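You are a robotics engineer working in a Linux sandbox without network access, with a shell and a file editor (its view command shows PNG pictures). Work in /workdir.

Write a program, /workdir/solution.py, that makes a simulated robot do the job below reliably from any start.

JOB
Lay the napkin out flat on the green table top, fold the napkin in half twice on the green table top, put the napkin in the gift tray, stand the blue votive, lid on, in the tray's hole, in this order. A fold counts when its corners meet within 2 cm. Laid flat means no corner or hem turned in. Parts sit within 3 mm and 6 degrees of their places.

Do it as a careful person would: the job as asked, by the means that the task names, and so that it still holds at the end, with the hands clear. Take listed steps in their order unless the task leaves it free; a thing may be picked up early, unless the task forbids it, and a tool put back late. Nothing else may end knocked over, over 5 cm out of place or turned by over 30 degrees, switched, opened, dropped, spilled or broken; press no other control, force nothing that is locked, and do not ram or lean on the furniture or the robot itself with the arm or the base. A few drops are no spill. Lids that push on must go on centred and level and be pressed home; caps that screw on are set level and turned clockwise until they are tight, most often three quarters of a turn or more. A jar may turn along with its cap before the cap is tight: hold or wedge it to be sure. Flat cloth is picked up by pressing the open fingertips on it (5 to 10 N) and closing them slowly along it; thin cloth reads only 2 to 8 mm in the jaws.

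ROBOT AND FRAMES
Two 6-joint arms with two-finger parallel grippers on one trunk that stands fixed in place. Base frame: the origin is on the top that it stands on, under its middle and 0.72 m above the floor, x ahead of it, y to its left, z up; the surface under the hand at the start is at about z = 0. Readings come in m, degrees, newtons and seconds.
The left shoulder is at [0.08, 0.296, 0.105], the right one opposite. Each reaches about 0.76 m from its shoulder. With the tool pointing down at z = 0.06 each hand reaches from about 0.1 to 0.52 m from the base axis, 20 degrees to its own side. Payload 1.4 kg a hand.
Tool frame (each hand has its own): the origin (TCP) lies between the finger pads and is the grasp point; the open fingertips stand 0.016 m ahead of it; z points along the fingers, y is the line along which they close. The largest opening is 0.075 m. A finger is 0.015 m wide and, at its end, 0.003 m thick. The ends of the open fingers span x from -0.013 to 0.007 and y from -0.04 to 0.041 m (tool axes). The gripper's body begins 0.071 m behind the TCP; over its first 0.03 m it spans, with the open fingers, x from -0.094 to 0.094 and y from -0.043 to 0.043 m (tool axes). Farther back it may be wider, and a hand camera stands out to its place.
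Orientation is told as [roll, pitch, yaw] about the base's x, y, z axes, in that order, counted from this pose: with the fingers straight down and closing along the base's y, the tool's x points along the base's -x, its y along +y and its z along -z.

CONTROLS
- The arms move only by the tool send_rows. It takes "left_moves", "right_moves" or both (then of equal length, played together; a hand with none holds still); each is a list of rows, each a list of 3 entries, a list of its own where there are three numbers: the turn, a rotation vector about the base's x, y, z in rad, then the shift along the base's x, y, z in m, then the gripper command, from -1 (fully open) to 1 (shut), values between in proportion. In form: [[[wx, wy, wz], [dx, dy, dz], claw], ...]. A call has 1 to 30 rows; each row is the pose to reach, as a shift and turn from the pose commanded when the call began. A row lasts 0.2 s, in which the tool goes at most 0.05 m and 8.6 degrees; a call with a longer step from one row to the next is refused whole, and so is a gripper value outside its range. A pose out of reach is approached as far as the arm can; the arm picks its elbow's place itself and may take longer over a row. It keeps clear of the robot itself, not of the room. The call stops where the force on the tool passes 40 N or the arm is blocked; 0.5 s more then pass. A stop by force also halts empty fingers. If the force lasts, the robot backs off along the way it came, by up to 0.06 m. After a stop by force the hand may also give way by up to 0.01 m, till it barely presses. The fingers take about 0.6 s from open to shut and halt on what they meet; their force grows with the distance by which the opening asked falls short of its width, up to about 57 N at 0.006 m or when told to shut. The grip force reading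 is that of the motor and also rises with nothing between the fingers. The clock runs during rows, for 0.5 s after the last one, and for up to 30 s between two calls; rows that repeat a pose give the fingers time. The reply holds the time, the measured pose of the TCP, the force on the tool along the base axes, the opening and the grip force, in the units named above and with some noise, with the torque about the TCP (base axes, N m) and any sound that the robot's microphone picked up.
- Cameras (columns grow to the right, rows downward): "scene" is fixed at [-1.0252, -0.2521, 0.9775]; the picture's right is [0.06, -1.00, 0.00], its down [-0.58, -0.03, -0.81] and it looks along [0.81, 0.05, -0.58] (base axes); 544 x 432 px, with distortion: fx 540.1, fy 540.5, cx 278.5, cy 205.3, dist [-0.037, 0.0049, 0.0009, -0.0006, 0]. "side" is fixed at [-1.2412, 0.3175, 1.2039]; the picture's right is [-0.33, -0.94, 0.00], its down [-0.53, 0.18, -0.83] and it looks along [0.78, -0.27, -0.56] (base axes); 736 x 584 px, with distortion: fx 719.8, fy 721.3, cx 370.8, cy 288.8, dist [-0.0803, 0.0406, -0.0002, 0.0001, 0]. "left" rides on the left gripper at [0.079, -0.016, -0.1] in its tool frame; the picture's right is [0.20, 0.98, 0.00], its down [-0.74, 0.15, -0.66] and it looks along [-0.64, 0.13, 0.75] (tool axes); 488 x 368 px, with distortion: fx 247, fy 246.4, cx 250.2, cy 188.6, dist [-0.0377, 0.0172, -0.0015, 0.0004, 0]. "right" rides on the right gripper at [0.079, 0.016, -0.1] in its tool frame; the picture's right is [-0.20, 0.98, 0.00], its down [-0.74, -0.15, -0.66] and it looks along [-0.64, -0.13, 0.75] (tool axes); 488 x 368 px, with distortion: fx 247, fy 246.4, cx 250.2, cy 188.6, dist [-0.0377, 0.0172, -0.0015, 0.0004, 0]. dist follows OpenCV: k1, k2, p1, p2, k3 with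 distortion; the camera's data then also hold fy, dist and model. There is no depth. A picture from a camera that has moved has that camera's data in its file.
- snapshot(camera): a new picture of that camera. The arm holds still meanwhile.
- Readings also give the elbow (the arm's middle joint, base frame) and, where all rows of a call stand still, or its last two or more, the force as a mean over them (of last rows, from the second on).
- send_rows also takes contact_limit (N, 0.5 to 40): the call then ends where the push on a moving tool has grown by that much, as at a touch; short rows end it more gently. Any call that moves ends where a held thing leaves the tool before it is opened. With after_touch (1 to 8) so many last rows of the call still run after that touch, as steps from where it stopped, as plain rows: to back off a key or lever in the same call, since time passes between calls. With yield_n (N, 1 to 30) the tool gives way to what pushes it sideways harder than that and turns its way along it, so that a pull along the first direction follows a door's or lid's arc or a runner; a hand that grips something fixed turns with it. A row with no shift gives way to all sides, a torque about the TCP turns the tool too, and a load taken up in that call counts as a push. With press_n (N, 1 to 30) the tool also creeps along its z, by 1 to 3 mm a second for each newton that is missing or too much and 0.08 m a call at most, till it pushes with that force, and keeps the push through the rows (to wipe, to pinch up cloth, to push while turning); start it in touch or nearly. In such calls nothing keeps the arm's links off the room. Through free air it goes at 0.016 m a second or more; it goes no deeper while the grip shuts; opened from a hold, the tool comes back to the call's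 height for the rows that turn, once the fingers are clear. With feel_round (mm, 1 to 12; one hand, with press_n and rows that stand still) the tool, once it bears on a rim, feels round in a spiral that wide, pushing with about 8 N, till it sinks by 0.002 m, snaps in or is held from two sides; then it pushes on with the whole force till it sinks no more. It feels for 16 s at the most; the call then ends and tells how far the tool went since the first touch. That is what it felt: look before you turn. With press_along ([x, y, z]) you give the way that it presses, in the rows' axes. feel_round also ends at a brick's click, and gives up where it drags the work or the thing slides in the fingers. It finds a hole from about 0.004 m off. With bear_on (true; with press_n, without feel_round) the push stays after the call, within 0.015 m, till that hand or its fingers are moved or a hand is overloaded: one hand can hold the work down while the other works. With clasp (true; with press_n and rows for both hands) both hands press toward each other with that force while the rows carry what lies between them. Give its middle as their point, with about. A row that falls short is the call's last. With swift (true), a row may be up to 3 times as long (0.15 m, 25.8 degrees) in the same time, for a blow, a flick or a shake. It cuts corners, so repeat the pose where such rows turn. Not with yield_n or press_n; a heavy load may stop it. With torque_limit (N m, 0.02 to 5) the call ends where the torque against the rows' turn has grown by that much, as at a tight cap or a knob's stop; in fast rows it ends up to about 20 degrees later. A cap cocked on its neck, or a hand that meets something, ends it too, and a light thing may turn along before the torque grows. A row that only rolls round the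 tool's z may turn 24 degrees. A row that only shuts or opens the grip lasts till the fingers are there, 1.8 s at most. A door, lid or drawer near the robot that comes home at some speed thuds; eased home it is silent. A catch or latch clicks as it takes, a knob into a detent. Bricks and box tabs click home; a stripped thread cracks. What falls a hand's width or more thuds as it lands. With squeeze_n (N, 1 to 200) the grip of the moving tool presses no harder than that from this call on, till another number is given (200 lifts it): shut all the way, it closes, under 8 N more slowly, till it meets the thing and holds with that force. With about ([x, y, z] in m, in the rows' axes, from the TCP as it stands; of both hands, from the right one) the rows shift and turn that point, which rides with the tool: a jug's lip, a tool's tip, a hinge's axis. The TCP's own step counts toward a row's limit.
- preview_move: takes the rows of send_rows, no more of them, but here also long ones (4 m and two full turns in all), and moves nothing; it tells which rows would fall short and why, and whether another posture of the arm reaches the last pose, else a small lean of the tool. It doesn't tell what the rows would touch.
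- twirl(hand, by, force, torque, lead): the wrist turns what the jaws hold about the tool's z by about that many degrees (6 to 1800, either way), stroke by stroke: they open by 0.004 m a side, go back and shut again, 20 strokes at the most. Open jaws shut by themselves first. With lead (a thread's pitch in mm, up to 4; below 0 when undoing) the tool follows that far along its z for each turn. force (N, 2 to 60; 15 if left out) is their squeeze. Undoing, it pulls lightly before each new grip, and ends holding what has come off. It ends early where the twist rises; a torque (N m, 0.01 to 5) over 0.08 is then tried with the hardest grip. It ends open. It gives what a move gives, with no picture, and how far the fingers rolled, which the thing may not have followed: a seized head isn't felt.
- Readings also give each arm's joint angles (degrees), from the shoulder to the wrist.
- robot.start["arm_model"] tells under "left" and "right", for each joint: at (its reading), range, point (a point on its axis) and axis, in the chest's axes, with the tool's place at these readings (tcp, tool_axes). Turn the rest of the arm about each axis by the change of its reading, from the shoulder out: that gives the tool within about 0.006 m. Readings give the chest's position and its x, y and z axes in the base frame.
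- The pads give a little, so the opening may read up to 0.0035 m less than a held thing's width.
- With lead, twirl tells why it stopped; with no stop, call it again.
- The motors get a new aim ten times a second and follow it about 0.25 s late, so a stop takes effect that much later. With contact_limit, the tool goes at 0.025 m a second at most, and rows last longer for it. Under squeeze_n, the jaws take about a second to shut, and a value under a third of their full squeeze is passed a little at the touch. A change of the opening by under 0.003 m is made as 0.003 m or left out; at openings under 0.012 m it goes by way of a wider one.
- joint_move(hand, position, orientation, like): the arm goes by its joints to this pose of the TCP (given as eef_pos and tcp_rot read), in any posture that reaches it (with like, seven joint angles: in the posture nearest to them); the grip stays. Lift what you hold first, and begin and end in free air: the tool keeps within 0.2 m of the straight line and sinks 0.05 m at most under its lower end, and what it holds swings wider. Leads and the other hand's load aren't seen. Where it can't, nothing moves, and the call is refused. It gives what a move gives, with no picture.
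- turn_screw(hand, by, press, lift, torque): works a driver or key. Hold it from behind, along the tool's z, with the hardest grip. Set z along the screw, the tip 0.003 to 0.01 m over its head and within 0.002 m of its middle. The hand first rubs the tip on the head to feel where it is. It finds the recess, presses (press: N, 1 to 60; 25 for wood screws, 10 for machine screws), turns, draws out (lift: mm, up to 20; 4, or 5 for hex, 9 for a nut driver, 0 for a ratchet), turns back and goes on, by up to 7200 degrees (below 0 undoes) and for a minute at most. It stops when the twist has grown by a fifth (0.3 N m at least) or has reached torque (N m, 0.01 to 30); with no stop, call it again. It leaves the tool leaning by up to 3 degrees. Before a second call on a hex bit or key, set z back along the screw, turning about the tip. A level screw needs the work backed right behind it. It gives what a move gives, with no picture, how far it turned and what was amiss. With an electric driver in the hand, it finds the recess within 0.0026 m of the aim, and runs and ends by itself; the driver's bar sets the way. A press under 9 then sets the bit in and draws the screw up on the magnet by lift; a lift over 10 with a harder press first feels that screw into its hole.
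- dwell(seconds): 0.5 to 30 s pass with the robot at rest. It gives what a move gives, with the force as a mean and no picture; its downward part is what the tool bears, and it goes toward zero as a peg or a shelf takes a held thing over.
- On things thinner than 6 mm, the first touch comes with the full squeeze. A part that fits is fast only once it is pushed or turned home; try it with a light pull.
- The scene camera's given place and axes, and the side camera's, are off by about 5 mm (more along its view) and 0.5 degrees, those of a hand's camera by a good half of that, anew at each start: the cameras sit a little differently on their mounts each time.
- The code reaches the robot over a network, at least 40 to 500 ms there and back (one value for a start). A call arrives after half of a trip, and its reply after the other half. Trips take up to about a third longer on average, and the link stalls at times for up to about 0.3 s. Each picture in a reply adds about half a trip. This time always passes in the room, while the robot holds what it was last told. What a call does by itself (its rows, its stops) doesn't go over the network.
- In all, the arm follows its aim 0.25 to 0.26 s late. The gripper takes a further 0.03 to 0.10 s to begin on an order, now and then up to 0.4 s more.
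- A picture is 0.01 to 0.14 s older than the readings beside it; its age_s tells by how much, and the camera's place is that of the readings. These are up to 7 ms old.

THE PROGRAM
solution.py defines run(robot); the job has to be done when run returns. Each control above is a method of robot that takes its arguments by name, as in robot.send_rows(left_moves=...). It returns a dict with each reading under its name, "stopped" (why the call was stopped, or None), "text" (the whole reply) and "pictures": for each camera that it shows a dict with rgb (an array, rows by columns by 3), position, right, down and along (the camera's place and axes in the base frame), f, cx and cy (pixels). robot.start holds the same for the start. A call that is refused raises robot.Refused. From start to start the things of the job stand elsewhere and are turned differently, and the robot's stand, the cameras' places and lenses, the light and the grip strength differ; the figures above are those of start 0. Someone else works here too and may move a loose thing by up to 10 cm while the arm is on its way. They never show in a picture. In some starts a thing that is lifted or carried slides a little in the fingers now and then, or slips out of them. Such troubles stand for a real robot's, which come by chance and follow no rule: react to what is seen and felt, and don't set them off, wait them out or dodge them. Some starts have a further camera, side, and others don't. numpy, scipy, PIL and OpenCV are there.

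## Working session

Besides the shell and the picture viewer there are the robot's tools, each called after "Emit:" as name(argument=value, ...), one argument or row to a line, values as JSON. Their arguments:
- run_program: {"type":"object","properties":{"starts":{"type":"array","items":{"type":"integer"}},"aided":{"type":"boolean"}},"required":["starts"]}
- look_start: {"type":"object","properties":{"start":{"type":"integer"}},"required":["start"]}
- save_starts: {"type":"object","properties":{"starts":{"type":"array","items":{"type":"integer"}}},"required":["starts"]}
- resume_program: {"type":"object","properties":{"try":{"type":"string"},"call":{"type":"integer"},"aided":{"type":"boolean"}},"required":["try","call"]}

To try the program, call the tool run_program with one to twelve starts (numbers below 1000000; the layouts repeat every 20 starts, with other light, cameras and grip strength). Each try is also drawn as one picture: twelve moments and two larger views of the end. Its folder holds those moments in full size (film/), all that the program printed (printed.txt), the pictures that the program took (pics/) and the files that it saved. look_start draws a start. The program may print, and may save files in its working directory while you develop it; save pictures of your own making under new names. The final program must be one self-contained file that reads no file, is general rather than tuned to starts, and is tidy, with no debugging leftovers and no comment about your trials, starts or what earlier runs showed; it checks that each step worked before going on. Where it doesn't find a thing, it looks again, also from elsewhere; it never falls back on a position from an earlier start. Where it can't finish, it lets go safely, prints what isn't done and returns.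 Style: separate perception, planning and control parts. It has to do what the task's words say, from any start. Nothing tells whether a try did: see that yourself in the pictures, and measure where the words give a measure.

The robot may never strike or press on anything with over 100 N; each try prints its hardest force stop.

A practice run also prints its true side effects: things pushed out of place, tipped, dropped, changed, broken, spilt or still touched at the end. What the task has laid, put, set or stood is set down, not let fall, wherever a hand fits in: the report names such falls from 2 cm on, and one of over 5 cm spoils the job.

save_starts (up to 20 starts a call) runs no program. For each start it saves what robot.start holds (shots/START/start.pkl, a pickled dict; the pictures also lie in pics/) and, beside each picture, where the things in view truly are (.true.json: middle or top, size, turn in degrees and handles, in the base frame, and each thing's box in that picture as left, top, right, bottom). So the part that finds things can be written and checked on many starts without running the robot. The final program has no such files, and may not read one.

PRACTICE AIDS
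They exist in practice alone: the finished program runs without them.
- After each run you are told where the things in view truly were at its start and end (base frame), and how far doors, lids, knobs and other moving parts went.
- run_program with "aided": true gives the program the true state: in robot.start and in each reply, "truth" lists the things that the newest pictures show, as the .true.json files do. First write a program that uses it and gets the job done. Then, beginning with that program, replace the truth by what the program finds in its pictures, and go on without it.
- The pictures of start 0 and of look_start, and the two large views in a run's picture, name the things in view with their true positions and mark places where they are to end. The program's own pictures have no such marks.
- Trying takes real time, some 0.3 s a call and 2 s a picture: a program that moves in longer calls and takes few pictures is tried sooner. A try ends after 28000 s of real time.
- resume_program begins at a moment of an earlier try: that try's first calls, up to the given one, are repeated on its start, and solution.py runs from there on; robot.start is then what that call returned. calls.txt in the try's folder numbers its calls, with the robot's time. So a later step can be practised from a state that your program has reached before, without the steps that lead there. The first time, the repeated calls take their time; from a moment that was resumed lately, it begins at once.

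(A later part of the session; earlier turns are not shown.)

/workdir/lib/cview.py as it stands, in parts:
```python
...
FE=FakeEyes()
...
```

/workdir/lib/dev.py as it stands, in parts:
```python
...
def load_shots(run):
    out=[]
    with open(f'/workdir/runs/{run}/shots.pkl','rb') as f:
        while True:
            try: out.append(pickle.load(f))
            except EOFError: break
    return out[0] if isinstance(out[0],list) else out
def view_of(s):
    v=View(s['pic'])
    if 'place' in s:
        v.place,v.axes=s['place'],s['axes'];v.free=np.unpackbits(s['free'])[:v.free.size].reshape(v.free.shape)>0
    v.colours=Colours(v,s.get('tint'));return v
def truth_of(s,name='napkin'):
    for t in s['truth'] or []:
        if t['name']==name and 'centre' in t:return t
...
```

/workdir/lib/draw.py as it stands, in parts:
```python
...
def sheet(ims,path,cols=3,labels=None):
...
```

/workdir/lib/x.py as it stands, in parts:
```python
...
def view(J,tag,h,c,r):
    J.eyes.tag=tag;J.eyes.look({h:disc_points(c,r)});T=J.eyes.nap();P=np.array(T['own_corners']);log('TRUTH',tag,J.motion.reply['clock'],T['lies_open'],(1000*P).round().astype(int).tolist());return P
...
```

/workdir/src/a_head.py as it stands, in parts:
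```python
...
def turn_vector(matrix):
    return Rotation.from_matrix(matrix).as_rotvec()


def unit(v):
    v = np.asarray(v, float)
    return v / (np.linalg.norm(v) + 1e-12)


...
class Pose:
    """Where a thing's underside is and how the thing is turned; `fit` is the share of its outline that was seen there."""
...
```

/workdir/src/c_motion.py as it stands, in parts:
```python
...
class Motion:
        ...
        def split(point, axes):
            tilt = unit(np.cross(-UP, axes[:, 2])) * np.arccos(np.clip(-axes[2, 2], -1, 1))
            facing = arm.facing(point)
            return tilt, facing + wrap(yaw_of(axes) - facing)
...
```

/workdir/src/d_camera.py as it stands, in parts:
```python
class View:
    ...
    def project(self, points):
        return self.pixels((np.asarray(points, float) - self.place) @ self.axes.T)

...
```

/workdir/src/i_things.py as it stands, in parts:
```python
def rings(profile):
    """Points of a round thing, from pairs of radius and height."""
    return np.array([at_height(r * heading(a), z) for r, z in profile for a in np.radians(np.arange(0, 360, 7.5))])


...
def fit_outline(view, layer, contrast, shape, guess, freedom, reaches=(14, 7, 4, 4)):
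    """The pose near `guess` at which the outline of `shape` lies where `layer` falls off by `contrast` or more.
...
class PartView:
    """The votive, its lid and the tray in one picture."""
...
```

Emit:
run_program(
  starts=[0,1,3,4,7,9,13,15],
  aided=true,
)

```text
start 0: the program ran to its end; ended at 99 s after 48 calls; force stops 0; side effects: none; picture: runs/041_start0/film.png
truly, at the start (base frame, m): napkin middle [0.152, -0.068, 0.019], its own corners [[0.138, 0.032, 0.001], [0.22, -0.03, 0.001], [0.109, -0.098, 0.022], [0.199, -0.034, 0.025]], 21% lying open; gift tray top [0.21, -0.707, 0.005], turned 90.0 degrees; votive candle middle [0.038, -0.537, 0.027], turned 33.0 degrees; votive lid middle [0.008, -0.628, 0.015], turned 96.0 degrees; gift tray middle [0.21, -0.67, 0.014], turned -90.0 degrees; door lever middle [0.472, 0.561, 0.301], turned to -0.0 degrees (shut 0.0, open 40.0)
truly, at the end (base frame, m): napkin middle [0.152, -0.068, 0.019], its own corners [[0.138, 0.032, 0.001], [0.22, -0.03, 0.001], [0.109, -0.098, 0.022], [0.199, -0.034, 0.025]], 21% lying open; gift tray top [0.21, -0.707, 0.005], turned 90.0 degrees; votive candle middle [0.21, -0.566, 0.032], turned 62.0 degrees; votive lid middle [0.21, -0.566, 0.068], turned 134.0 degrees; gift tray middle [0.21, -0.67, 0.014], turned -90.0 degrees
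truly, parts that move: door lever turns from 0 (shut) to 40 (open) degrees: -0 at the start, -0 to -0 on the way, -0 at the end

start 1: the program ran to its end; ended at 96 s after 51 calls; force stops 0; side effects: none; picture: runs/041_start1/film.png
truly, at the start (base frame, m): napkin middle [0.144, -0.031, 0.021], its own corners [[0.123, 0.062, 0.001], [0.207, 0.008, 0.002], [0.047, -0.11, 0.001], [0.143, 0.007, 0.045]], 20% lying open; gift tray top [0.21, -0.707, 0.005], turned 90.0 degrees; votive candle middle [0.014, -0.458, 0.027], turned -133.0 degrees; votive lid middle [0.032, -0.668, 0.015], turned 144.0 degrees; gift tray middle [0.21, -0.67, 0.014], turned -90.0 degrees; door lever middle [0.472, 0.561, 0.301], turned to -0.0 degrees (shut 0.0, open 40.0)
truly, at the end (base frame, m): napkin middle [0.144, -0.031, 0.021], its own corners [[0.123, 0.062, 0.001], [0.207, 0.008, 0.002], [0.047, -0.11, 0.001], [0.143, 0.007, 0.045]], 20% lying open; gift tray top [0.21, -0.707, 0.005], turned 90.0 degrees; votive candle middle [0.21, -0.566, 0.032], turned -89.0 degrees; votive lid middle [0.21, -0.566, 0.068], turned 179.0 degrees; gift tray middle [0.21, -0.67, 0.014], turned -90.0 degrees
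truly, parts that move: door lever turns from 0 (shut) to 40 (open) degrees: -0 at the start, -0 to -0 on the way, -0 at the end

start 3: the program ran to its end; ended at 88 s after 46 calls; force stops 0; side effects: none; picture: runs/041_start3/film.png
truly, at the start (base frame, m): napkin middle [0.196, -0.052, 0.017], its own corners [[0.194, 0.058, 0.001], [0.266, -0.012, 0.001], [0.155, -0.088, 0.021], [0.281, -0.066, 0.001]], 24% lying open; green table top top [0.198, -0.32, 0.0], turned 90.0 degrees; gift tray top [0.21, -0.707, 0.005], turned 90.0 degrees; votive candle middle [0.023, -0.599, 0.027], turned -101.0 degrees; votive lid middle [0.05, -0.79, 0.015], turned -76.0 degrees; gift tray middle [0.21, -0.67, 0.014], turned -90.0 degrees; door lever middle [0.472, 0.561, 0.301], turned to -0.0 degrees (shut 0.0, open 40.0)
truly, at the end (base frame, m): napkin middle [0.196, -0.052, 0.017], its own corners [[0.194, 0.058, 0.001], [0.266, -0.012, 0.001], [0.155, -0.088, 0.021], [0.281, -0.066, 0.001]], 24% lying open; green table top top [0.198, -0.32, 0.0], turned 90.0 degrees; gift tray top [0.21, -0.707, 0.005], turned 90.0 degrees; votive candle middle [0.209, -0.566, 0.032], turned -71.0 degrees; votive lid middle [0.209, -0.565, 0.068], turned -43.0 degrees; gift tray middle [0.21, -0.67, 0.014], turned -90.0 degrees
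truly, parts that move: door lever turns from 0 (shut) to 40 (open) degrees: -0 at the start, -0 to -0 on the way, -0 at the end

start 4: the program crashed; ended at 155 s after 71 calls; force stops 0; side effects: none; picture: runs/041_start4/film.png
truly, at the start (base frame, m): napkin middle [0.128, -0.039, 0.018], its own corners [[0.075, 0.053, 0.001], [0.171, 0.023, 0.004], [0.099, -0.104, 0.029], [0.119, 0.004, 0.044]], 22% lying open; green table top top [0.199, -0.32, 0.0], turned 90.0 degrees; gift tray top [0.21, -0.707, 0.005], turned 90.0 degrees; votive candle middle [0.012, -0.444, 0.027], turned 179.0 degrees; votive lid middle [0.015, -0.761, 0.015], turned 158.0 degrees; gift tray middle [0.21, -0.67, 0.014], turned -90.0 degrees; door lever middle [0.472, 0.561, 0.301], turned to -0.0 degrees (shut 0.0, open 40.0)
truly, at the end (base frame, m): napkin middle [0.128, -0.039, 0.018], its own corners [[0.075, 0.053, 0.001], [0.171, 0.023, 0.004], [0.099, -0.104, 0.029], [0.119, 0.004, 0.044]], 22% lying open; green table top top [0.199, -0.32, 0.0], turned 90.0 degrees; gift tray top [0.21, -0.707, 0.005], turned 90.0 degrees; votive candle middle [0.012, -0.444, 0.027], turned 179.0 degrees; votive lid middle [0.015, -0.761, 0.015], turned 158.0 degrees
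truly, parts that move: door lever turns from 0 (shut) to 40 (open) degrees: -0 at the start, -0 to -0 on the way, -0 at the end
Traceback (most recent call last):
  File "solution.py", line 43, in run
    e.tag='finds';vot,v=P.search(lambda v:v.round_thing(SHUT_VOTIVE),.03,vot);st('votive',vot.place)
                        ~~~~~~~~^^^^^^^^^^^^^^^^^^^^^^^^^^^^^^^^^^^^^^^^^^^^^
  File "/workdir/src/n_parts.py", line 37, in search
    raise Unfinished("a thing was not found")
dev.Unfinished: a thing was not found

start 7: the program ran to its end; ended at 137 s after 78 calls; force stops 0; side effects: none; picture: runs/041_start7/film.png
truly, at the start (base frame, m): napkin middle [0.231, -0.043, 0.017], its own corners [[0.237, 0.052, 0.001], [0.303, -0.024, 0.004], [0.212, -0.098, 0.024], [0.261, -0.015, 0.035]], 23% lying open; green table top top [0.199, -0.32, 0.0], turned 90.0 degrees; gift tray top [0.21, -0.707, 0.005], turned 90.0 degrees; votive candle middle [0.05, -0.543, 0.027], turned -108.0 degrees; votive lid middle [0.012, -0.777, 0.015], turned -164.0 degrees; gift tray middle [0.21, -0.67, 0.014], turned -90.0 degrees; door lever middle [0.472, 0.561, 0.301], turned to -0.0 degrees (shut 0.0, open 40.0)
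truly, at the end (base frame, m): napkin middle [0.231, -0.043, 0.017], its own corners [[0.237, 0.052, 0.001], [0.303, -0.024, 0.004], [0.212, -0.098, 0.024], [0.261, -0.015, 0.035]], 23% lying open; green table top top [0.199, -0.32, 0.0], turned 90.0 degrees; gift tray top [0.21, -0.707, 0.005], turned 90.0 degrees; votive candle middle [0.21, -0.566, 0.032], turned -76.0 degrees; votive lid middle [0.21, -0.565, 0.068], turned -179.0 degrees; gift tray middle [0.21, -0.67, 0.014], turned -90.0 degrees
truly, parts that move: door lever turns from 0 (shut) to 40 (open) degrees: -0 at the start, -0 to -0 on the way, -0 at the end

start 9: the program ran to its end; ended at 91 s after 48 calls; force stops 0; side effects: none; picture: runs/041_start9/film.png
truly, at the start (base frame, m): napkin middle [0.151, 0.006, 0.016], its own corners [[0.123, 0.09, 0.001], [0.212, 0.055, 0.011], [0.161, -0.067, 0.027], [0.189, 0.037, 0.009]], 23% lying open; green table top top [0.198, -0.32, 0.0], turned 90.0 degrees; gift tray top [0.21, -0.707, 0.005], turned 90.0 degrees; votive candle middle [0.017, -0.524, 0.027], turned -158.0 degrees; votive lid middle [0.022, -0.663, 0.015], turned 148.0 degrees; gift tray middle [0.21, -0.67, 0.014], turned -90.0 degrees; door lever middle [0.472, 0.561, 0.301], turned to -0.0 degrees (shut 0.0, open 40.0)
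truly, at the end (base frame, m): napkin middle [0.151, 0.006, 0.016], its own corners [[0.123, 0.09, 0.001], [0.212, 0.055, 0.011], [0.161, -0.067, 0.027], [0.189, 0.037, 0.009]], 23% lying open; gift tray top [0.21, -0.707, 0.005], turned 90.0 degrees; votive candle middle [0.21, -0.568, 0.032], turned -115.0 degrees; votive lid middle [0.21, -0.568, 0.068], turned 178.0 degrees; gift tray middle [0.21, -0.67, 0.014], turned -90.0 degrees
truly, parts that move: door lever turns from 0 (shut) to 40 (open) degrees: -0 at the start, -0 to -0 on the way, -0 at the end

start 13: the program ran to its end; ended at 84 s after 46 calls; force stops 0; side effects: none; picture: runs/041_start13/film.png
truly, at the start (base frame, m): napkin middle [0.163, -0.025, 0.019], its own corners [[0.136, 0.062, 0.001], [0.214, 0.025, 0.003], [0.084, -0.108, 0.002], [0.152, 0.015, 0.047]], 20% lying open; green table top top [0.199, -0.32, 0.0], turned 90.0 degrees; gift tray top [0.21, -0.707, 0.005], turned 90.0 degrees; votive candle middle [0.04, -0.598, 0.027], turned 57.0 degrees; votive lid middle [0.01, -0.736, 0.015], turned -107.0 degrees; gift tray middle [0.21, -0.67, 0.014], turned -90.0 degrees; door lever middle [0.472, 0.561, 0.301], turned to -0.0 degrees (shut 0.0, open 40.0)
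truly, at the end (base frame, m): napkin middle [0.163, -0.025, 0.019], its own corners [[0.136, 0.062, 0.001], [0.214, 0.025, 0.003], [0.084, -0.108, 0.002], [0.152, 0.015, 0.047]], 20% lying open; green table top top [0.199, -0.32, 0.0], turned 90.0 degrees; gift tray top [0.21, -0.707, 0.005], turned 90.0 degrees; votive candle middle [0.21, -0.566, 0.032], turned 85.0 degrees; votive lid middle [0.21, -0.565, 0.068], turned -77.0 degrees; gift tray middle [0.21, -0.67, 0.014], turned -90.0 degrees
truly, parts that move: door lever turns from 0 (shut) to 40 (open) degrees: -0 at the start, -0 to -0 on the way, -0 at the end

start 15: the program ran to its end; ended at 80 s after 48 calls; force stops 0; side effects: none; picture: runs/041_start15/film.png
truly, at the start (base frame, m): napkin middle [0.171, 0.011, 0.019], its own corners [[0.202, 0.099, 0.001], [0.246, 0.009, 0.006], [0.138, -0.023, 0.036], [0.218, 0.035, 0.046]], 22% lying open; green table top top [0.199, -0.32, 0.0], turned 90.0 degrees; gift tray top [0.21, -0.707, 0.005], turned 90.0 degrees; votive candle middle [0.031, -0.661, 0.027], turned -30.0 degrees; votive lid middle [0.039, -0.745, 0.015], turned 91.0 degrees; gift tray middle [0.21, -0.67, 0.014], turned -90.0 degrees; door lever middle [0.472, 0.561, 0.301], turned to -0.0 degrees (shut 0.0, open 40.0)
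truly, at the end (base frame, m): napkin middle [0.171, 0.011, 0.019], its own corners [[0.202, 0.099, 0.001], [0.246, 0.009, 0.006], [0.138, -0.023, 0.036], [0.218, 0.035, 0.046]], 22% lying open; green table top top [0.199, -0.32, 0.0], turned 90.0 degrees; gift tray top [0.21, -0.707, 0.005], turned 90.0 degrees; votive candle middle [0.21, -0.568, 0.032], turned -1.0 degrees; votive lid middle [0.21, -0.568, 0.068], turned 120.0 degrees; gift tray middle [0.21, -0.67, 0.014], turned -90.0 degrees
truly, parts that move: door lever turns from 0 (shut) to 40 (open) degrees: -0 at the start, -0 to -0 on the way, -0 at the end
```

```bash
cd /workdir; cut -c1-200 runs/041_start4/log.txt | head -30; echo; cut -c1-200 runs/041_start7/log.txt; echo; cut -c1-220 runs/041_start0/log.txt; grep -h "^seated\|^check\|   !" runs/041_start*/log.txt | cut -c1-200
```

```text
   see findv 5.2 None tip [0.244 0.    0.327] open 0.075 lid [0.015, -0.761, 0.015] 0 dle [0.012, -0.444, 0.027] 0
votive 13.3 [ 0.018 -0.448  0.005] tip [-0.019 -0.449  0.127] open 0.075 lid [0.015, -0.761, 0.015] 0 dle [0.012, -0.444, 0.027] 0
   see findl 13.3 None tip [-0.019 -0.449  0.127] open 0.075 lid [0.015, -0.761, 0.015] 0 dle [0.012, -0.444, 0.027] 0
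lid 17.9 (array([ 0.019, -0.767,  0.007]), 160) tip [-0.016 -0.738  0.126] open 0.075 lid [0.015, -0.761, 0.015] 0 dle [0.012, -0.444, 0.027] 0
grip 0.24581482595316667 [-93.  46.  58.  72.  80. -73.]
   see takel 26.5 None tip [ 0.018 -0.766  0.055] open 0.075 lid [0.015, -0.761, 0.015] 0 dle [0.012, -0.444, 0.027] 0
   guarded True [ 0.018 -0.766  0.054]
took 33.0 None tip [ 0.019 -0.766  0.094] open 0.075 lid [0.015, -0.761, 0.015] 0 dle [0.012, -0.444, 0.027] 0
votive 38.3 [ 0.015 -0.449  0.005] tip [-0.003 -0.469  0.133] open 0.075 lid [0.015, -0.761, 0.015] 0 dle [0.012, -0.444, 0.027] 0
lid 41.9 (array([ 0.017, -0.767,  0.006]), 156) tip [-0.018 -0.757  0.141] open 0.075 lid [0.015, -0.761, 0.015] 0 dle [0.012, -0.444, 0.027] 0
grip 0.22892790096135446 [-94.  46.  59.  71.  81. -69.]
   see takel 50.1 None tip [ 0.018 -0.767  0.053] open 0.075 lid [0.015, -0.761, 0.015] 0 dle [0.012, -0.444, 0.027] 0
   guarded True [ 0.018 -0.765  0.05 ]
took 56.3 None tip [ 0.018 -0.766  0.096] open 0.075 lid [0.015, -0.761, 0.015] 0 dle [0.012, -0.444, 0.027] 0
votive 61.3 [ 0.015 -0.448  0.005] tip [-0.003 -0.459  0.136] open 0.075 lid [0.015, -0.761, 0.015] 0 dle [0.012, -0.444, 0.027] 0
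lid 65.2 (array([ 0.017, -0.768,  0.005]), 160) tip [-0.013 -0.76   0.151] open 0.075 lid [0.015, -0.761, 0.015] 0 dle [0.012, -0.444, 0.027] 0
grip 0.24618138971143366 [-93.  47.  59.  72.  80. -73.]
   see takel 73.1 None tip [ 0.018 -0.769  0.053] open 0.075 lid [0.015, -0.761, 0.015] 0 dle [0.012, -0.444, 0.027] 0
   guarded True [ 0.018 -0.766  0.051]
took 79.1 None tip [ 0.019 -0.766  0.094] open 0.075 lid [0.015, -0.761, 0.015] 0 dle [0.012, -0.444, 0.027] 0
votive 84.0 [ 0.015 -0.449  0.005] tip [-0.    -0.462  0.132] open 0.075 lid [0.015, -0.761, 0.015] 0 dle [0.012, -0.444, 0.027] 0
lid 87.9 (array([ 0.017, -0.768,  0.004]), 160) tip [-0.018 -0.759  0.151] open 0.075 lid [0.015, -0.761, 0.015] 0 dle [0.012, -0.444, 0.027] 0
grip 0.2464587087004768 [-94.  46.  59.  71.  80. -73.]
   see takel 96.6 None tip [ 0.016 -0.767  0.053] open 0.075 lid [0.015, -0.761, 0.015] 0 dle [0.012, -0.444, 0.027] 0
   guarded True [ 0.018 -0.765  0.05 ]
took 102.7 None tip [ 0.018 -0.767  0.095] open 0.075 lid [0.015, -0.761, 0.015] 0 dle [0.012, -0.444, 0.027] 0
   see findt 102.7 None tip [ 0.018 -0.767  0.095] open 0.075 lid [0.015, -0.761, 0.015] 0 dle [0.012, -0.444, 0.027] 0
tray 106.9 [ 0.208 -0.676 -0.001] tip [ 0.182 -0.643  0.215] open 0.075 lid [0.015, -0.761, 0.015] 0 dle [0.012, -0.444, 0.027] 0
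votive 116.1 [ 0.013 -0.772  0.002] tip [-0.002 -0.465  0.133] open 0.075 lid [0.015, -0.761, 0.015] 0 dle [0.012, -0.444, 0.027] 0
grip 0.1600014490777148 [-95.  48.  54.  68.  89.  -5.]

   see findv 4.7 None tip [ 0.189 -0.086  0.291] open 0.075 lid [0.012, -0.777, 0.015] 0 dle [0.05, -0.543, 0.027] 0
votive 11.0 [ 0.048 -0.543  0.002] tip [-0.001 -0.555  0.123] open 0.075 lid [0.012, -0.777, 0.015] 0 dle [0.05, -0.543, 0.027] 0
   see findl 11.0 None tip [-0.001 -0.555  0.123] open 0.075 lid [0.012, -0.777, 0.015] 0 dle [0.05, -0.543, 0.027] 0
lid 14.4 (array([ 0.009, -0.78 ,  0.004]), 16) tip [-0.037 -0.734  0.124] open 0.075 lid [0.012, -0.777, 0.015] 0 dle [0.05, -0.543, 0.027] 0
grip 0.4112674554359237 [ -92.   49.   55.   76.   90. -108.]
   see takel 22.6 None tip [ 0.009 -0.78   0.05 ] open 0.075 lid [0.012, -0.777, 0.015] 0 dle [0.05, -0.543, 0.027] 0
   guarded True [ 0.009 -0.78   0.049]
took 27.6 None tip [ 0.01  -0.781  0.094] open 0.075 lid [0.012, -0.777, 0.015] 0 dle [0.05, -0.543, 0.027] 0
votive 29.9 [ 0.046 -0.543  0.001] tip [ 0.09  -0.571  0.123] open 0.075 lid [0.012, -0.777, 0.015] 0 dle [0.05, -0.543, 0.027] 0
lid 32.5 (array([ 0.008, -0.779,  0.003]), 16) tip [ 0.038 -0.729  0.14 ] open 0.075 lid [0.012, -0.777, 0.015] 0 dle [0.05, -0.543, 0.027] 0
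grip 0.4129286457635258 [ -92.   49.   56.   75.   90. -108.]
   see takel 36.2 None tip [ 0.008 -0.78   0.05 ] open 0.075 lid [0.012, -0.777, 0.015] 0 dle [0.05, -0.543, 0.027] 0
   guarded True [ 0.01  -0.779  0.045]
took 41.8 None tip [ 0.011 -0.779  0.094] open 0.075 lid [0.012, -0.777, 0.015] 0 dle [0.05, -0.543, 0.027] 0
votive 44.4 [ 0.046 -0.542  0.002] tip [ 0.071 -0.519  0.137] open 0.075 lid [0.012, -0.777, 0.015] 0 dle [0.05, -0.543, 0.027] 0
lid 46.9 (array([ 0.009, -0.779,  0.004]), 16) tip [ 0.033 -0.726  0.127] open 0.075 lid [0.012, -0.777, 0.015] 0 dle [0.05, -0.543, 0.027] 0
grip 0.4127277325906758 [ -92.   49.   56.   75.   90. -108.]
   see takel 50.5 None tip [ 0.009 -0.779  0.048] open 0.075 lid [0.012, -0.777, 0.015] 0 dle [0.05, -0.543, 0.027] 0
   guarded True [ 0.011 -0.778  0.043]
took 56.4 None tip [ 0.012 -0.779  0.096] open 0.075 lid [0.012, -0.777, 0.015] 0 dle [0.05, -0.543, 0.027] 0
votive 58.8 [ 0.046 -0.543  0.003] tip [ 0.066 -0.567  0.133] open 0.075 lid [0.012, -0.777, 0.015] 0 dle [0.05, -0.543, 0.027] 0
lid 61.4 (array([ 0.008, -0.779,  0.003]), 20) tip [ 0.03  -0.738  0.149] open 0.075 lid [0.012, -0.777, 0.015] 0 dle [0.05, -0.543, 0.027] 0
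grip 0.4803225375899691 [ -92.   48.   58.   74.   90. -112.]
   see takel 65.0 None tip [ 0.008 -0.779  0.051] open 0.075 lid [0.012, -0.777, 0.015] 0 dle [0.05, -0.543, 0.027] 0
   guarded False [ 0.011 -0.779  0.018]
   see takel 68.1 None tip [ 0.011 -0.778  0.018] open 0.0402 lid [0.012, -0.777, 0.015] 0 dle [0.05, -0.543, 0.027] 0
took 71.3 [ 0.    -0.     0.015] tip [ 0.011 -0.779  0.018] open 0.0072 lid [0.012, -0.777, 0.015] 0 dle [0.05, -0.543, 0.027] 0
carried 74.9 True tip [ 0.046 -0.544  0.104] open 0.0072 lid [0.012, -0.777, 0.015] 0 dle [0.05, -0.543, 0.027] 0
   see lowl 74.9 None tip [ 0.047 -0.544  0.104] open 0.0072 lid [0.046, -0.542, 0.103] 1 dle [0.05, -0.543, 0.027] 0
      target [ 0.048 -0.542  0.005] 1.0
   see lowl 76.7 None tip [ 0.051 -0.544  0.091] open 0.0072 lid [0.049, -0.543, 0.091] 0 dle [0.05, -0.543, 0.027] 0
      target [ 0.049 -0.542  0.007] 1.0
lowered 76.7 (array([ 0.002, -0.   ,  0.013]), array([ 0.049, -0.542,  0.055])) tip [ 0.051 -0.544  0.091] open 0.0072 lid [0.049, -0.543, 0.091] 0 dle [0.05, -0.543, 0.027] 0
   guarded True [ 0.05  -0.543  0.063]
   see seatl 81.5 None tip [ 0.051 -0.543  0.062] open 0.0072 lid [0.05, -0.542, 0.063] 0 dle [0.05, -0.543, 0.027] 0
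seated 81.5 (np.True_, array([ 0.   , -0.001, -0.005])) tip [ 0.051 -0.543  0.062] open 0.0072 lid [0.05, -0.542, 0.063] 0 dle [0.05, -0.543, 0.027] 0
   see checkl 85.4 None tip [ 0.052 -0.543  0.103] open 0.075 lid [0.05, -0.542, 0.063] 0 dle [0.05, -0.543, 0.027] 0
check 85.4 (array([ 0.051, -0.542,  0.001]), 1.0) tip [ 0.052 -0.543  0.103] open 0.075 lid [0.05, -0.542, 0.063] 0 dle [0.05, -0.543, 0.027] 0
   see findt 85.4 None tip [ 0.052 -0.543  0.103] open 0.075 lid [0.05, -0.542, 0.063] 0 dle [0.05, -0.543, 0.027] 0
tray 90.0 [ 0.209 -0.669 -0.002] tip [ 0.13  -0.595  0.207] open 0.075 lid [0.05, -0.542, 0.063] 0 dle [0.05, -0.543, 0.027] 0
votive 92.5 [ 0.049 -0.54   0.001] tip [ 0.056 -0.497  0.131] open 0.075 lid [0.05, -0.542, 0.063] 0 dle [0.05, -0.543, 0.027] 0
grip 9.325143122699774e-07 [-94.   6. 116.  58.  90.  -4.]
   see takes 98.9 None tip [ 0.051 -0.54   0.084] open 0.075 lid [0.05, -0.542, 0.063] 0 dle [0.05, -0.543, 0.027] 0
   guarded False [ 0.051 -0.544  0.032]
   see takes 102.7 None tip [ 0.051 -0.544  0.032] open 0.075 lid [0.05, -0.542, 0.063] 0 dle [0.05, -0.543, 0.027] 0
took 105.5 [ 0.    -0.     0.032] tip [ 0.051 -0.544  0.032] open 0.0531 lid [0.05, -0.542, 0.063] 0 dle [0.05, -0.543, 0.027] 0
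carried 108.1 True tip [ 0.211 -0.569  0.086] open 0.0531 lid [0.05, -0.542, 0.063] 0 dle [0.05, -0.543, 0.027] 0
   see lows 108.1 None tip [ 0.211 -0.571  0.086] open 0.0531 lid [0.209, -0.568, 0.12] 1 dle [0.209, -0.569, 0.084] 1
      target [ 0.209 -0.567  0.023] 1.0 (array([ 0.21 , -0.566,  0.023]), 1.0)
   see lows 109.9 None tip [ 0.212 -0.57   0.074] open 0.0531 lid [0.212, -0.573, 0.107] 6 dle [0.21, -0.57, 0.072] 6
      target [ 0.209 -0.566  0.024] 1.0 (array([ 0.21 , -0.565,  0.024]), 1.0)
   see lows 111.8 None tip [ 0.211 -0.567  0.073] open 0.0531 lid [0.212, -0.57, 0.107] 7 dle [0.21, -0.567, 0.071] 7
      target [ 0.209 -0.566  0.024] 1.0 (array([ 0.21 , -0.565,  0.024]), 0.91)
lowered 111.8 (array([-0.002, -0.001,  0.029]), array([ 0.21 , -0.565,  0.005])) tip [ 0.211 -0.567  0.073] open 0.0531 lid [0.212, -0.57, 0.107] 7 dle [0.21, -0.567, 0.071] 7
   guarded True [ 0.21  -0.566  0.036]
   see seats 132.4 None tip [ 0.21  -0.566  0.033] open 0.0528 lid [0.209, -0.567, 0.068] 2 dle [0.209, -0.567, 0.032] 2
seated 132.4 (np.True_, array([-0.002,  0.002, -0.   ])) tip [ 0.21  -0.566  0.033] open 0.0528 lid [0.209, -0.567, 0.068] 2 dle [0.209, -0.567, 0.032] 2
   see checks 136.3 None tip [ 0.214 -0.577  0.102] open 0.075 lid [0.21, -0.565, 0.068] 0 dle [0.21, -0.566, 0.032] 0
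check 136.3 (array([-0.   , -0.   , -0.002]), 1.0) tip [ 0.214 -0.577  0.102] open 0.075 lid [0.21, -0.565, 0.068] 0 dle [0.21, -0.566, 0.032] 0

   see findv 4.4 None tip [ 0.221 -0.079  0.312] open 0.075 lid [0.008, -0.628, 0.015] 0 dle [0.038, -0.537, 0.027] 0
votive 11.6 [ 0.046 -0.543  0.005] tip [ 0.014 -0.549  0.124] open 0.075 lid [0.008, -0.628, 0.015] 0 dle [0.038, -0.537, 0.027] 0
   see findl 11.6 None tip [ 0.014 -0.549  0.124] open 0.075 lid [0.008, -0.628, 0.015] 0 dle [0.038, -0.537, 0.027] 0
lid 15.0 (array([ 0.017, -0.634,  0.006]), 96) tip [-0.028 -0.646  0.123] open 0.075 lid [0.008, -0.628, 0.015] 0 dle [0.038, -0.537, 0.027] 0
grip 6.128478623076014e-05 [-96.  25.  95.  61.  90. -12.]
   see takel 21.1 None tip [ 0.015 -0.64   0.052] open 0.075 lid [0.008, -0.628, 0.015] 0 dle [0.038, -0.537, 0.027] 0
   guarded False [ 0.011 -0.638  0.019]
   see takel 24.6 None tip [ 0.011 -0.639  0.018] open 0.04 lid [0.008, -0.628, 0.015] 0 dle [0.038, -0.537, 0.027] 0
took 28.0 [ 0.001 -0.     0.014] tip [ 0.01  -0.639  0.017] open 0.0071 lid [0.008, -0.628, 0.015] 0 dle [0.038, -0.537, 0.027] 0
carried 30.7 True tip [ 0.046 -0.544  0.103] open 0.0071 lid [0.008, -0.628, 0.015] 0 dle [0.038, -0.537, 0.027] 0
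   see lowl 30.7 None tip [ 0.046 -0.543  0.103] open 0.0071 lid [0.042, -0.534, 0.097] 1 dle [0.038, -0.537, 0.027] 0
      target [ 0.04  -0.548  0.004] 0.97
   see lowl 33.0 None tip [ 0.041 -0.549  0.096] open 0.0071 lid [0.038, -0.539, 0.09] 2 dle [0.038, -0.537, 0.027] 0
      target [ 0.039 -0.547  0.006] 0.95
lowered 33.0 (array([ 0.001, -0.   ,  0.018]), array([ 0.039, -0.547,  0.054])) tip [ 0.041 -0.549  0.096] open 0.0071 lid [0.038, -0.539, 0.09] 2 dle [0.038, -0.537, 0.027] 0
   guarded True [ 0.039 -0.547  0.069]
   see seatl 38.3 None tip [ 0.039 -0.546  0.068] open 0.0071 lid [0.036, -0.535, 0.063] 2 dle [0.038, -0.536, 0.027] 2
seated 38.3 (np.True_, array([-0.001,  0.002, -0.004])) tip [ 0.039 -0.546  0.068] open 0.0071 lid [0.036, -0.535, 0.063] 2 dle [0.038, -0.536, 0.027] 2
   see checkl 42.8 None tip [ 0.039 -0.547  0.11 ] open 0.075 lid [0.037, -0.537, 0.063] 0 dle [0.038, -0.537, 0.027] 0
check 42.8 (array([ 0.039, -0.549,  0.001]), 1.0) tip [ 0.039 -0.547  0.11 ] open 0.075 lid [0.037, -0.537, 0.063] 0 dle [0.038, -0.537, 0.027] 0
   see findt 42.8 None tip [ 0.039 -0.547  0.11 ] open 0.075 lid [0.037, -0.537, 0.063] 0 dle [0.038, -0.537, 0.027] 0
tray 48.5 [ 0.211 -0.679  0.001] tip [ 0.204 -0.759  0.231] open 0.075 lid [0.037, -0.537, 0.063] 0 dle [0.038, -0.537, 0.027] 0
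votive 52.1 [ 0.036 -0.543  0.005] tip [ 0.006 -0.547  0.133] open 0.075 lid [0.037, -0.537, 0.063] 0 dle [0.038, -0.537, 0.027] 0
grip 6.442164438337788e-07 [-94.   5. 117.  59.  90.  -4.]
   see takes 58.0 None tip [ 0.038 -0.544  0.087] open 0.075 lid [0.037, -0.537, 0.063] 0 dle [0.038, -0.537, 0.027] 0
   guarded False [ 0.035 -0.544  0.035]
   see takes 62.2 None tip [ 0.035 -0.544  0.034] open 0.075 lid [0.037, -0.537, 0.063] 0 dle [0.038, -0.537, 0.027] 0
took 65.5 [0.001 0.    0.032] tip [ 0.036 -0.544  0.034] open 0.0525 lid [0.037, -0.537, 0.063] 0 dle [0.038, -0.537, 0.027] 0
carried 68.4 True tip [ 0.211 -0.579  0.086] open 0.0525 lid [0.037, -0.537, 0.063] 0 dle [0.038, -0.537, 0.027] 0
   see lows 68.4 None tip [ 0.212 -0.579  0.086] open 0.0525 lid [0.21, -0.574, 0.118] 1 dle [0.211, -0.574, 0.082] 1
      target [ 0.209 -0.572  0.024] 1.0 (array([ 0.21 , -0.571,  0.024]), 1.0)
   see lows 70.7 None tip [ 0.212 -0.574  0.075] open 0.0525 lid [0.212, -0.574, 0.107] 6 dle [0.211, -0.571, 0.071] 6
      target [ 0.209 -0.57   0.024] 1.0 (array([ 0.21 , -0.569,  0.024]), 1.0)
   see lows 73.0 None tip [ 0.212 -0.571  0.073] open 0.0525 lid [0.212, -0.571, 0.105] 6 dle [0.211, -0.567, 0.069] 6
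      target [ 0.208 -0.57   0.024] 1.0 (array([ 0.209, -0.569,  0.025]), 0.84)
lowered 73.0 (array([-0.001, -0.001,  0.029]), array([ 0.209, -0.569,  0.006])) tip [ 0.212 -0.571  0.073] open 0.0525 lid [0.212, -0.571, 0.105] 6 dle [0.211, -0.567, 0.069] 6
   guarded True [ 0.211 -0.57   0.037]
   see seats 93.9 None tip [ 0.211 -0.571  0.037] open 0.0525 lid [0.212, -0.571, 0.069] 6 dle [0.211, -0.567, 0.033] 6
seated 93.9 (np.False_, array([0.   , 0.   , 0.003])) tip [ 0.211 -0.571  0.037] open 0.0525 lid [0.212, -0.571, 0.069] 6 dle [0.211, -0.567, 0.033] 6
   see checks 98.5 None tip [ 0.214 -0.576  0.106] open 0.075 lid [0.21, -0.566, 0.068] 1 dle [0.21, -0.566, 0.032] 1
check 98.5 (array([0.   , 0.001, 0.   ]), 1.0) tip [ 0.214 -0.576  0.106] open 0.075 lid [0.21, -0.566, 0.068] 1 dle [0.21, -0.566, 0.032] 1
seated 38.3 (np.True_, array([-0.001,  0.002, -0.004])) tip [ 0.039 -0.546  0.068] open 0.0071 lid [0.036, -0.535, 0.063] 2 dle [0.038, -0.536, 0.027] 2
check 42.8 (array([ 0.039, -0.549,  0.001]), 1.0) tip [ 0.039 -0.547  0.11 ] open 0.075 lid [0.037, -0.537, 0.063] 0 dle [0.038, -0.537, 0.027] 0
seated 93.9 (np.False_, array([0.   , 0.   , 0.003])) tip [ 0.211 -0.571  0.037] open 0.0525 lid [0.212, -0.571, 0.069] 6 dle [0.211, -0.567, 0.033] 6
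check 98.5 (array([0.   , 0.001, 0.   ]), 1.0) tip [ 0.214 -0.576  0.106] open 0.075 lid [0.21, -0.566, 0.068] 1 dle [0.21, -0.566, 0.032] 1
seated 39.0 (np.True_, array([-0.002,  0.001, -0.004])) tip [ 0.015 -0.463  0.062] open 0.0073 lid [0.013, -0.456, 0.063] 1 dle [0.014, -0.457, 0.027] 1
check 42.9 (array([ 0.017, -0.464,  0.   ]), 1.0) tip [ 0.016 -0.463  0.105] open 0.0748 lid [0.014, -0.457, 0.063] 0 dle [0.014, -0.458, 0.027] 0
seated 91.7 (np.True_, array([ 0.   ,  0.001, -0.   ])) tip [ 0.211 -0.572  0.035] open 0.0532 lid [0.208, -0.566, 0.068] 2 dle [0.209, -0.566, 0.032] 2
check 95.5 (array([ 0.   ,  0.   , -0.001]), 1.0) tip [ 0.208 -0.574  0.106] open 0.0751 lid [0.21, -0.566, 0.068] 0 dle [0.21, -0.566, 0.032] 0
seated 33.5 (np.True_, array([ 0.001,  0.   , -0.006])) tip [ 0.038 -0.603  0.068] open 0.0071 lid [0.039, -0.599, 0.063] 0 dle [0.039, -0.598, 0.027] 0
check 37.2 (array([ 0.036, -0.605,  0.004]), 1.0) tip [ 0.037 -0.602  0.108] open 0.075 lid [0.039, -0.598, 0.063] 0 dle [0.039, -0.598, 0.027] 0
seated 79.9 (np.True_, array([-0.   ,  0.001,  0.001])) tip [ 0.209 -0.568  0.038] open 0.0524 lid [0.211, -0.569, 0.069] 3 dle [0.21, -0.567, 0.033] 3
check 83.7 (array([-0.001,  0.002, -0.001]), 1.0) tip [ 0.21  -0.569  0.11 ] open 0.0744 lid [0.21, -0.565, 0.068] 0 dle [0.21, -0.566, 0.032] 0
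seated 37.1 (np.True_, array([-0.002, -0.   , -0.005])) tip [ 0.032 -0.673  0.065] open 0.0072 lid [0.029, -0.663, 0.063] 1 dle [0.031, -0.662, 0.027] 1
check 41.8 (array([ 0.035, -0.672,  0.002]), 1.0) tip [ 0.033 -0.674  0.104] open 0.0751 lid [0.031, -0.661, 0.063] 0 dle [0.031, -0.661, 0.027] 0
seated 74.5 (np.True_, array([-0., -0., -0.])) tip [ 0.212 -0.572  0.037] open 0.0528 lid [0.21, -0.568, 0.068] 0 dle [0.21, -0.568, 0.032] 0
check 79.5 (array([-0.001,  0.   ,  0.002]), 1.0) tip [ 0.211 -0.572  0.109] open 0.0748 lid [0.21, -0.568, 0.068] 0 dle [0.21, -0.568, 0.032] 0
seated 35.8 (np.True_, array([-0.   , -0.004, -0.001])) tip [ 0.026 -0.61   0.068] open 0.007 lid [0.023, -0.605, 0.066] 1 dle [0.023, -0.601, 0.028] 5
check 39.6 (array([ 0.025, -0.605, -0.002]), 0.8823529411764706) tip [ 0.025 -0.61   0.107] open 0.075 lid [0.023, -0.598, 0.063] 0 dle [0.023, -0.599, 0.027] 0
seated 83.8 (np.True_, array([-0.001,  0.001,  0.001])) tip [ 0.211 -0.569  0.035] open 0.0526 lid [0.21, -0.57, 0.069] 4 dle [0.209, -0.567, 0.033] 4
check 87.5 (array([-0.001,  0.001, -0.001]), 1.0) tip [ 0.212 -0.572  0.106] open 0.075 lid [0.209, -0.565, 0.068] 0 dle [0.209, -0.566, 0.032] 0
seated 81.5 (np.True_, array([ 0.   , -0.001, -0.005])) tip [ 0.051 -0.543  0.062] open 0.0072 lid [0.05, -0.542, 0.063] 0 dle [0.05, -0.543, 0.027] 0
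check 85.4 (array([ 0.051, -0.542,  0.001]), 1.0) tip [ 0.052 -0.543  0.103] open 0.075 lid [0.05, -0.542, 0.063] 0 dle [0.05, -0.543, 0.027] 0
seated 132.4 (np.True_, array([-0.002,  0.002, -0.   ])) tip [ 0.21  -0.566  0.033] open 0.0528 lid [0.209, -0.567, 0.068] 2 dle [0.209, -0.567, 0.032] 2
check 136.3 (array([-0.   , -0.   , -0.002]), 1.0) tip [ 0.214 -0.577  0.102] open 0.075 lid [0.21, -0.565, 0.068] 0 dle [0.21, -0.566, 0.032] 0
seated 33.4 (np.True_, array([-0.002,  0.002, -0.003])) tip [ 0.013 -0.519  0.067] open 0.007 lid [0.015, -0.523, 0.063] 1 dle [0.016, -0.524, 0.027] 1
check 37.5 (array([ 0.015, -0.521,  0.001]), 1.0) tip [ 0.014 -0.52   0.108] open 0.075 lid [0.016, -0.524, 0.063] 0 dle [0.016, -0.524, 0.027] 0
seated 86.0 (np.True_, array([-0.   , -0.   , -0.001])) tip [ 0.207 -0.565  0.034] open 0.0525 lid [0.21, -0.568, 0.068] 1 dle [0.21, -0.568, 0.032] 1
check 90.2 (array([-0.001,  0.001,  0.001]), 1.0) tip [ 0.209 -0.569  0.105] open 0.0745 lid [0.21, -0.568, 0.068] 0 dle [0.21, -0.568, 0.032] 0
```

```bash
cd /workdir; cat > /tmp/w/p4.py <<'E'
import sys;sys.path.insert(0,'/workdir/lib')
from cview import *
import dev
D=[]
for r in sorted(glob.glob('/workdir/runs/04[01]_*')):
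  r=r.split('/')[-1]
  for i,s in enumerate(load_shots(r)):
    t=truth_of(s,'votive candle');l=truth_of(s,'votive lid')
    if s['cam']=='right' and t and t['tilt']<=1 and s['tag'] in('takes','checkl','on','round','lows','finds') and l and l['centre'][2]>.06:
        v=view_of(s);D.append((r,i,s['tag'],PartView(v,FE.open_table),Pose(np.array(t['centre'])-UP*.027)))
print(len(D))
ims=[];lab=[]
def test(prof,show=False):
    sh=np.vstack([rings(prof),LID+UP*.047]);out=[]
    for r,i,tag,P,g in D:
        p=fit_outline(P.view,P.coolness,.07,sh,g,P.SLIDING*2)
        a=P.view.axes[0]*[1,1,0];c=unit(a)
        F=np.vstack([P.SLIDING*2,np.r_[np.cross(c,-UP*.04),c]*.2]);p=fit_outline(P.view,P.coolness,.07,sh,p,F)
        out.append((tag,np.degrees(turn_vector(p.axes)@c),p.fit,1000*(p.place-g.place)[2]))
        if show and len(ims)<12 and tag in('takes','lows') and r[-1] in'079':
            v=P.view;c=v.project(p.at(UP*.03));w=75;im=cv2.resize(cv2.getRectSubPix(v.rgb,(2*w+1,2*w+1),tuple(c.astype(float))),None,fx=2.6,fy=2.6,interpolation=cv2.INTER_CUBIC)
            hull=cv2.convexHull(v.project(p.at(sh)).astype(np.float32))[:,0];cv2.polylines(im,[((hull-c+w+.31)*2.6*16).astype(np.int32)],True,(255,255,0),1,cv2.LINE_AA,4);ims.append(im);lab.append(f'{r[-2:]} {i} {tag} {out[-1][1]:.0f}')
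    print(prof,*[f"{t}: {np.mean([o[1] for o in out if o[0]==t]):.1f}+-{np.std([o[1] for o in out if o[0]==t]):.1f} f{np.mean([o[2] for o in out if o[0]==t]):.2f} z{np.mean([o[3] for o in out if o[0]==t]):.1f}" for t in('takes','checkl','lows','finds')])
test([(0.020, 0.0), (0.025, 0.005), (.027, 0.016), (.027, .054)],True)
for p in([(.022,0),(.026,.005),(.027,.014)],[(.018,0),(.024,.005),(.027,.016)],[(.021,0),(.027,.012)],[(.024,0),(.027,.008)],[(.017,0),(.022,.005),(.027,.02)]):test(p+[(.027,.054)])
sheet(ims,'view/a.png',4,lab)
E
python /tmp/w/p4.py
```

```text
40
[(0.02, 0.0), (0.025, 0.005), (0.027, 0.016), (0.027, 0.054)] takes: -3.2+-0.8 f1.00 z2.2 checkl: -3.1+-0.9 f1.00 z2.3 lows: -8.6+-1.7 f1.00 z0.8 finds: -0.4+-1.5 f1.00 z3.7
[(0.022, 0), (0.026, 0.005), (0.027, 0.014), (0.027, 0.054)] takes: -4.9+-0.8 f0.99 z2.1 checkl: -4.7+-1.1 f1.00 z2.2 lows: -3.6+-9.4 f0.96 z-1.1 finds: -0.4+-1.6 f1.00 z3.7
[(0.018, 0), (0.024, 0.005), (0.027, 0.016), (0.027, 0.054)] takes: -1.8+-0.6 f1.00 z2.3 checkl: -1.9+-0.7 f1.00 z2.3 lows: -5.4+-1.2 f1.00 z0.1 finds: -0.4+-1.5 f1.00 z3.7
[(0.021, 0), (0.027, 0.012), (0.027, 0.054)] takes: -3.4+-0.6 f1.00 z2.1 checkl: -3.5+-0.4 f1.00 z2.0 lows: -2.8+-1.8 f0.99 z-1.5 finds: -0.4+-1.6 f1.00 z3.7
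[(0.024, 0), (0.027, 0.008), (0.027, 0.054)] takes: -5.4+-0.7 f0.99 z1.9 checkl: -5.3+-0.9 f1.00 z2.0 lows: -8.1+-3.3 f0.99 z-0.6 finds: -0.5+-1.7 f1.00 z3.7
[(0.017, 0), (0.022, 0.005), (0.027, 0.02), (0.027, 0.054)] takes: 1.2+-0.6 f0.98 z2.9 checkl: 0.9+-0.7 f0.99 z2.8 lows: -1.1+-1.1 f0.98 z0.5 finds: -0.4+-1.5 f1.00 z3.8
```

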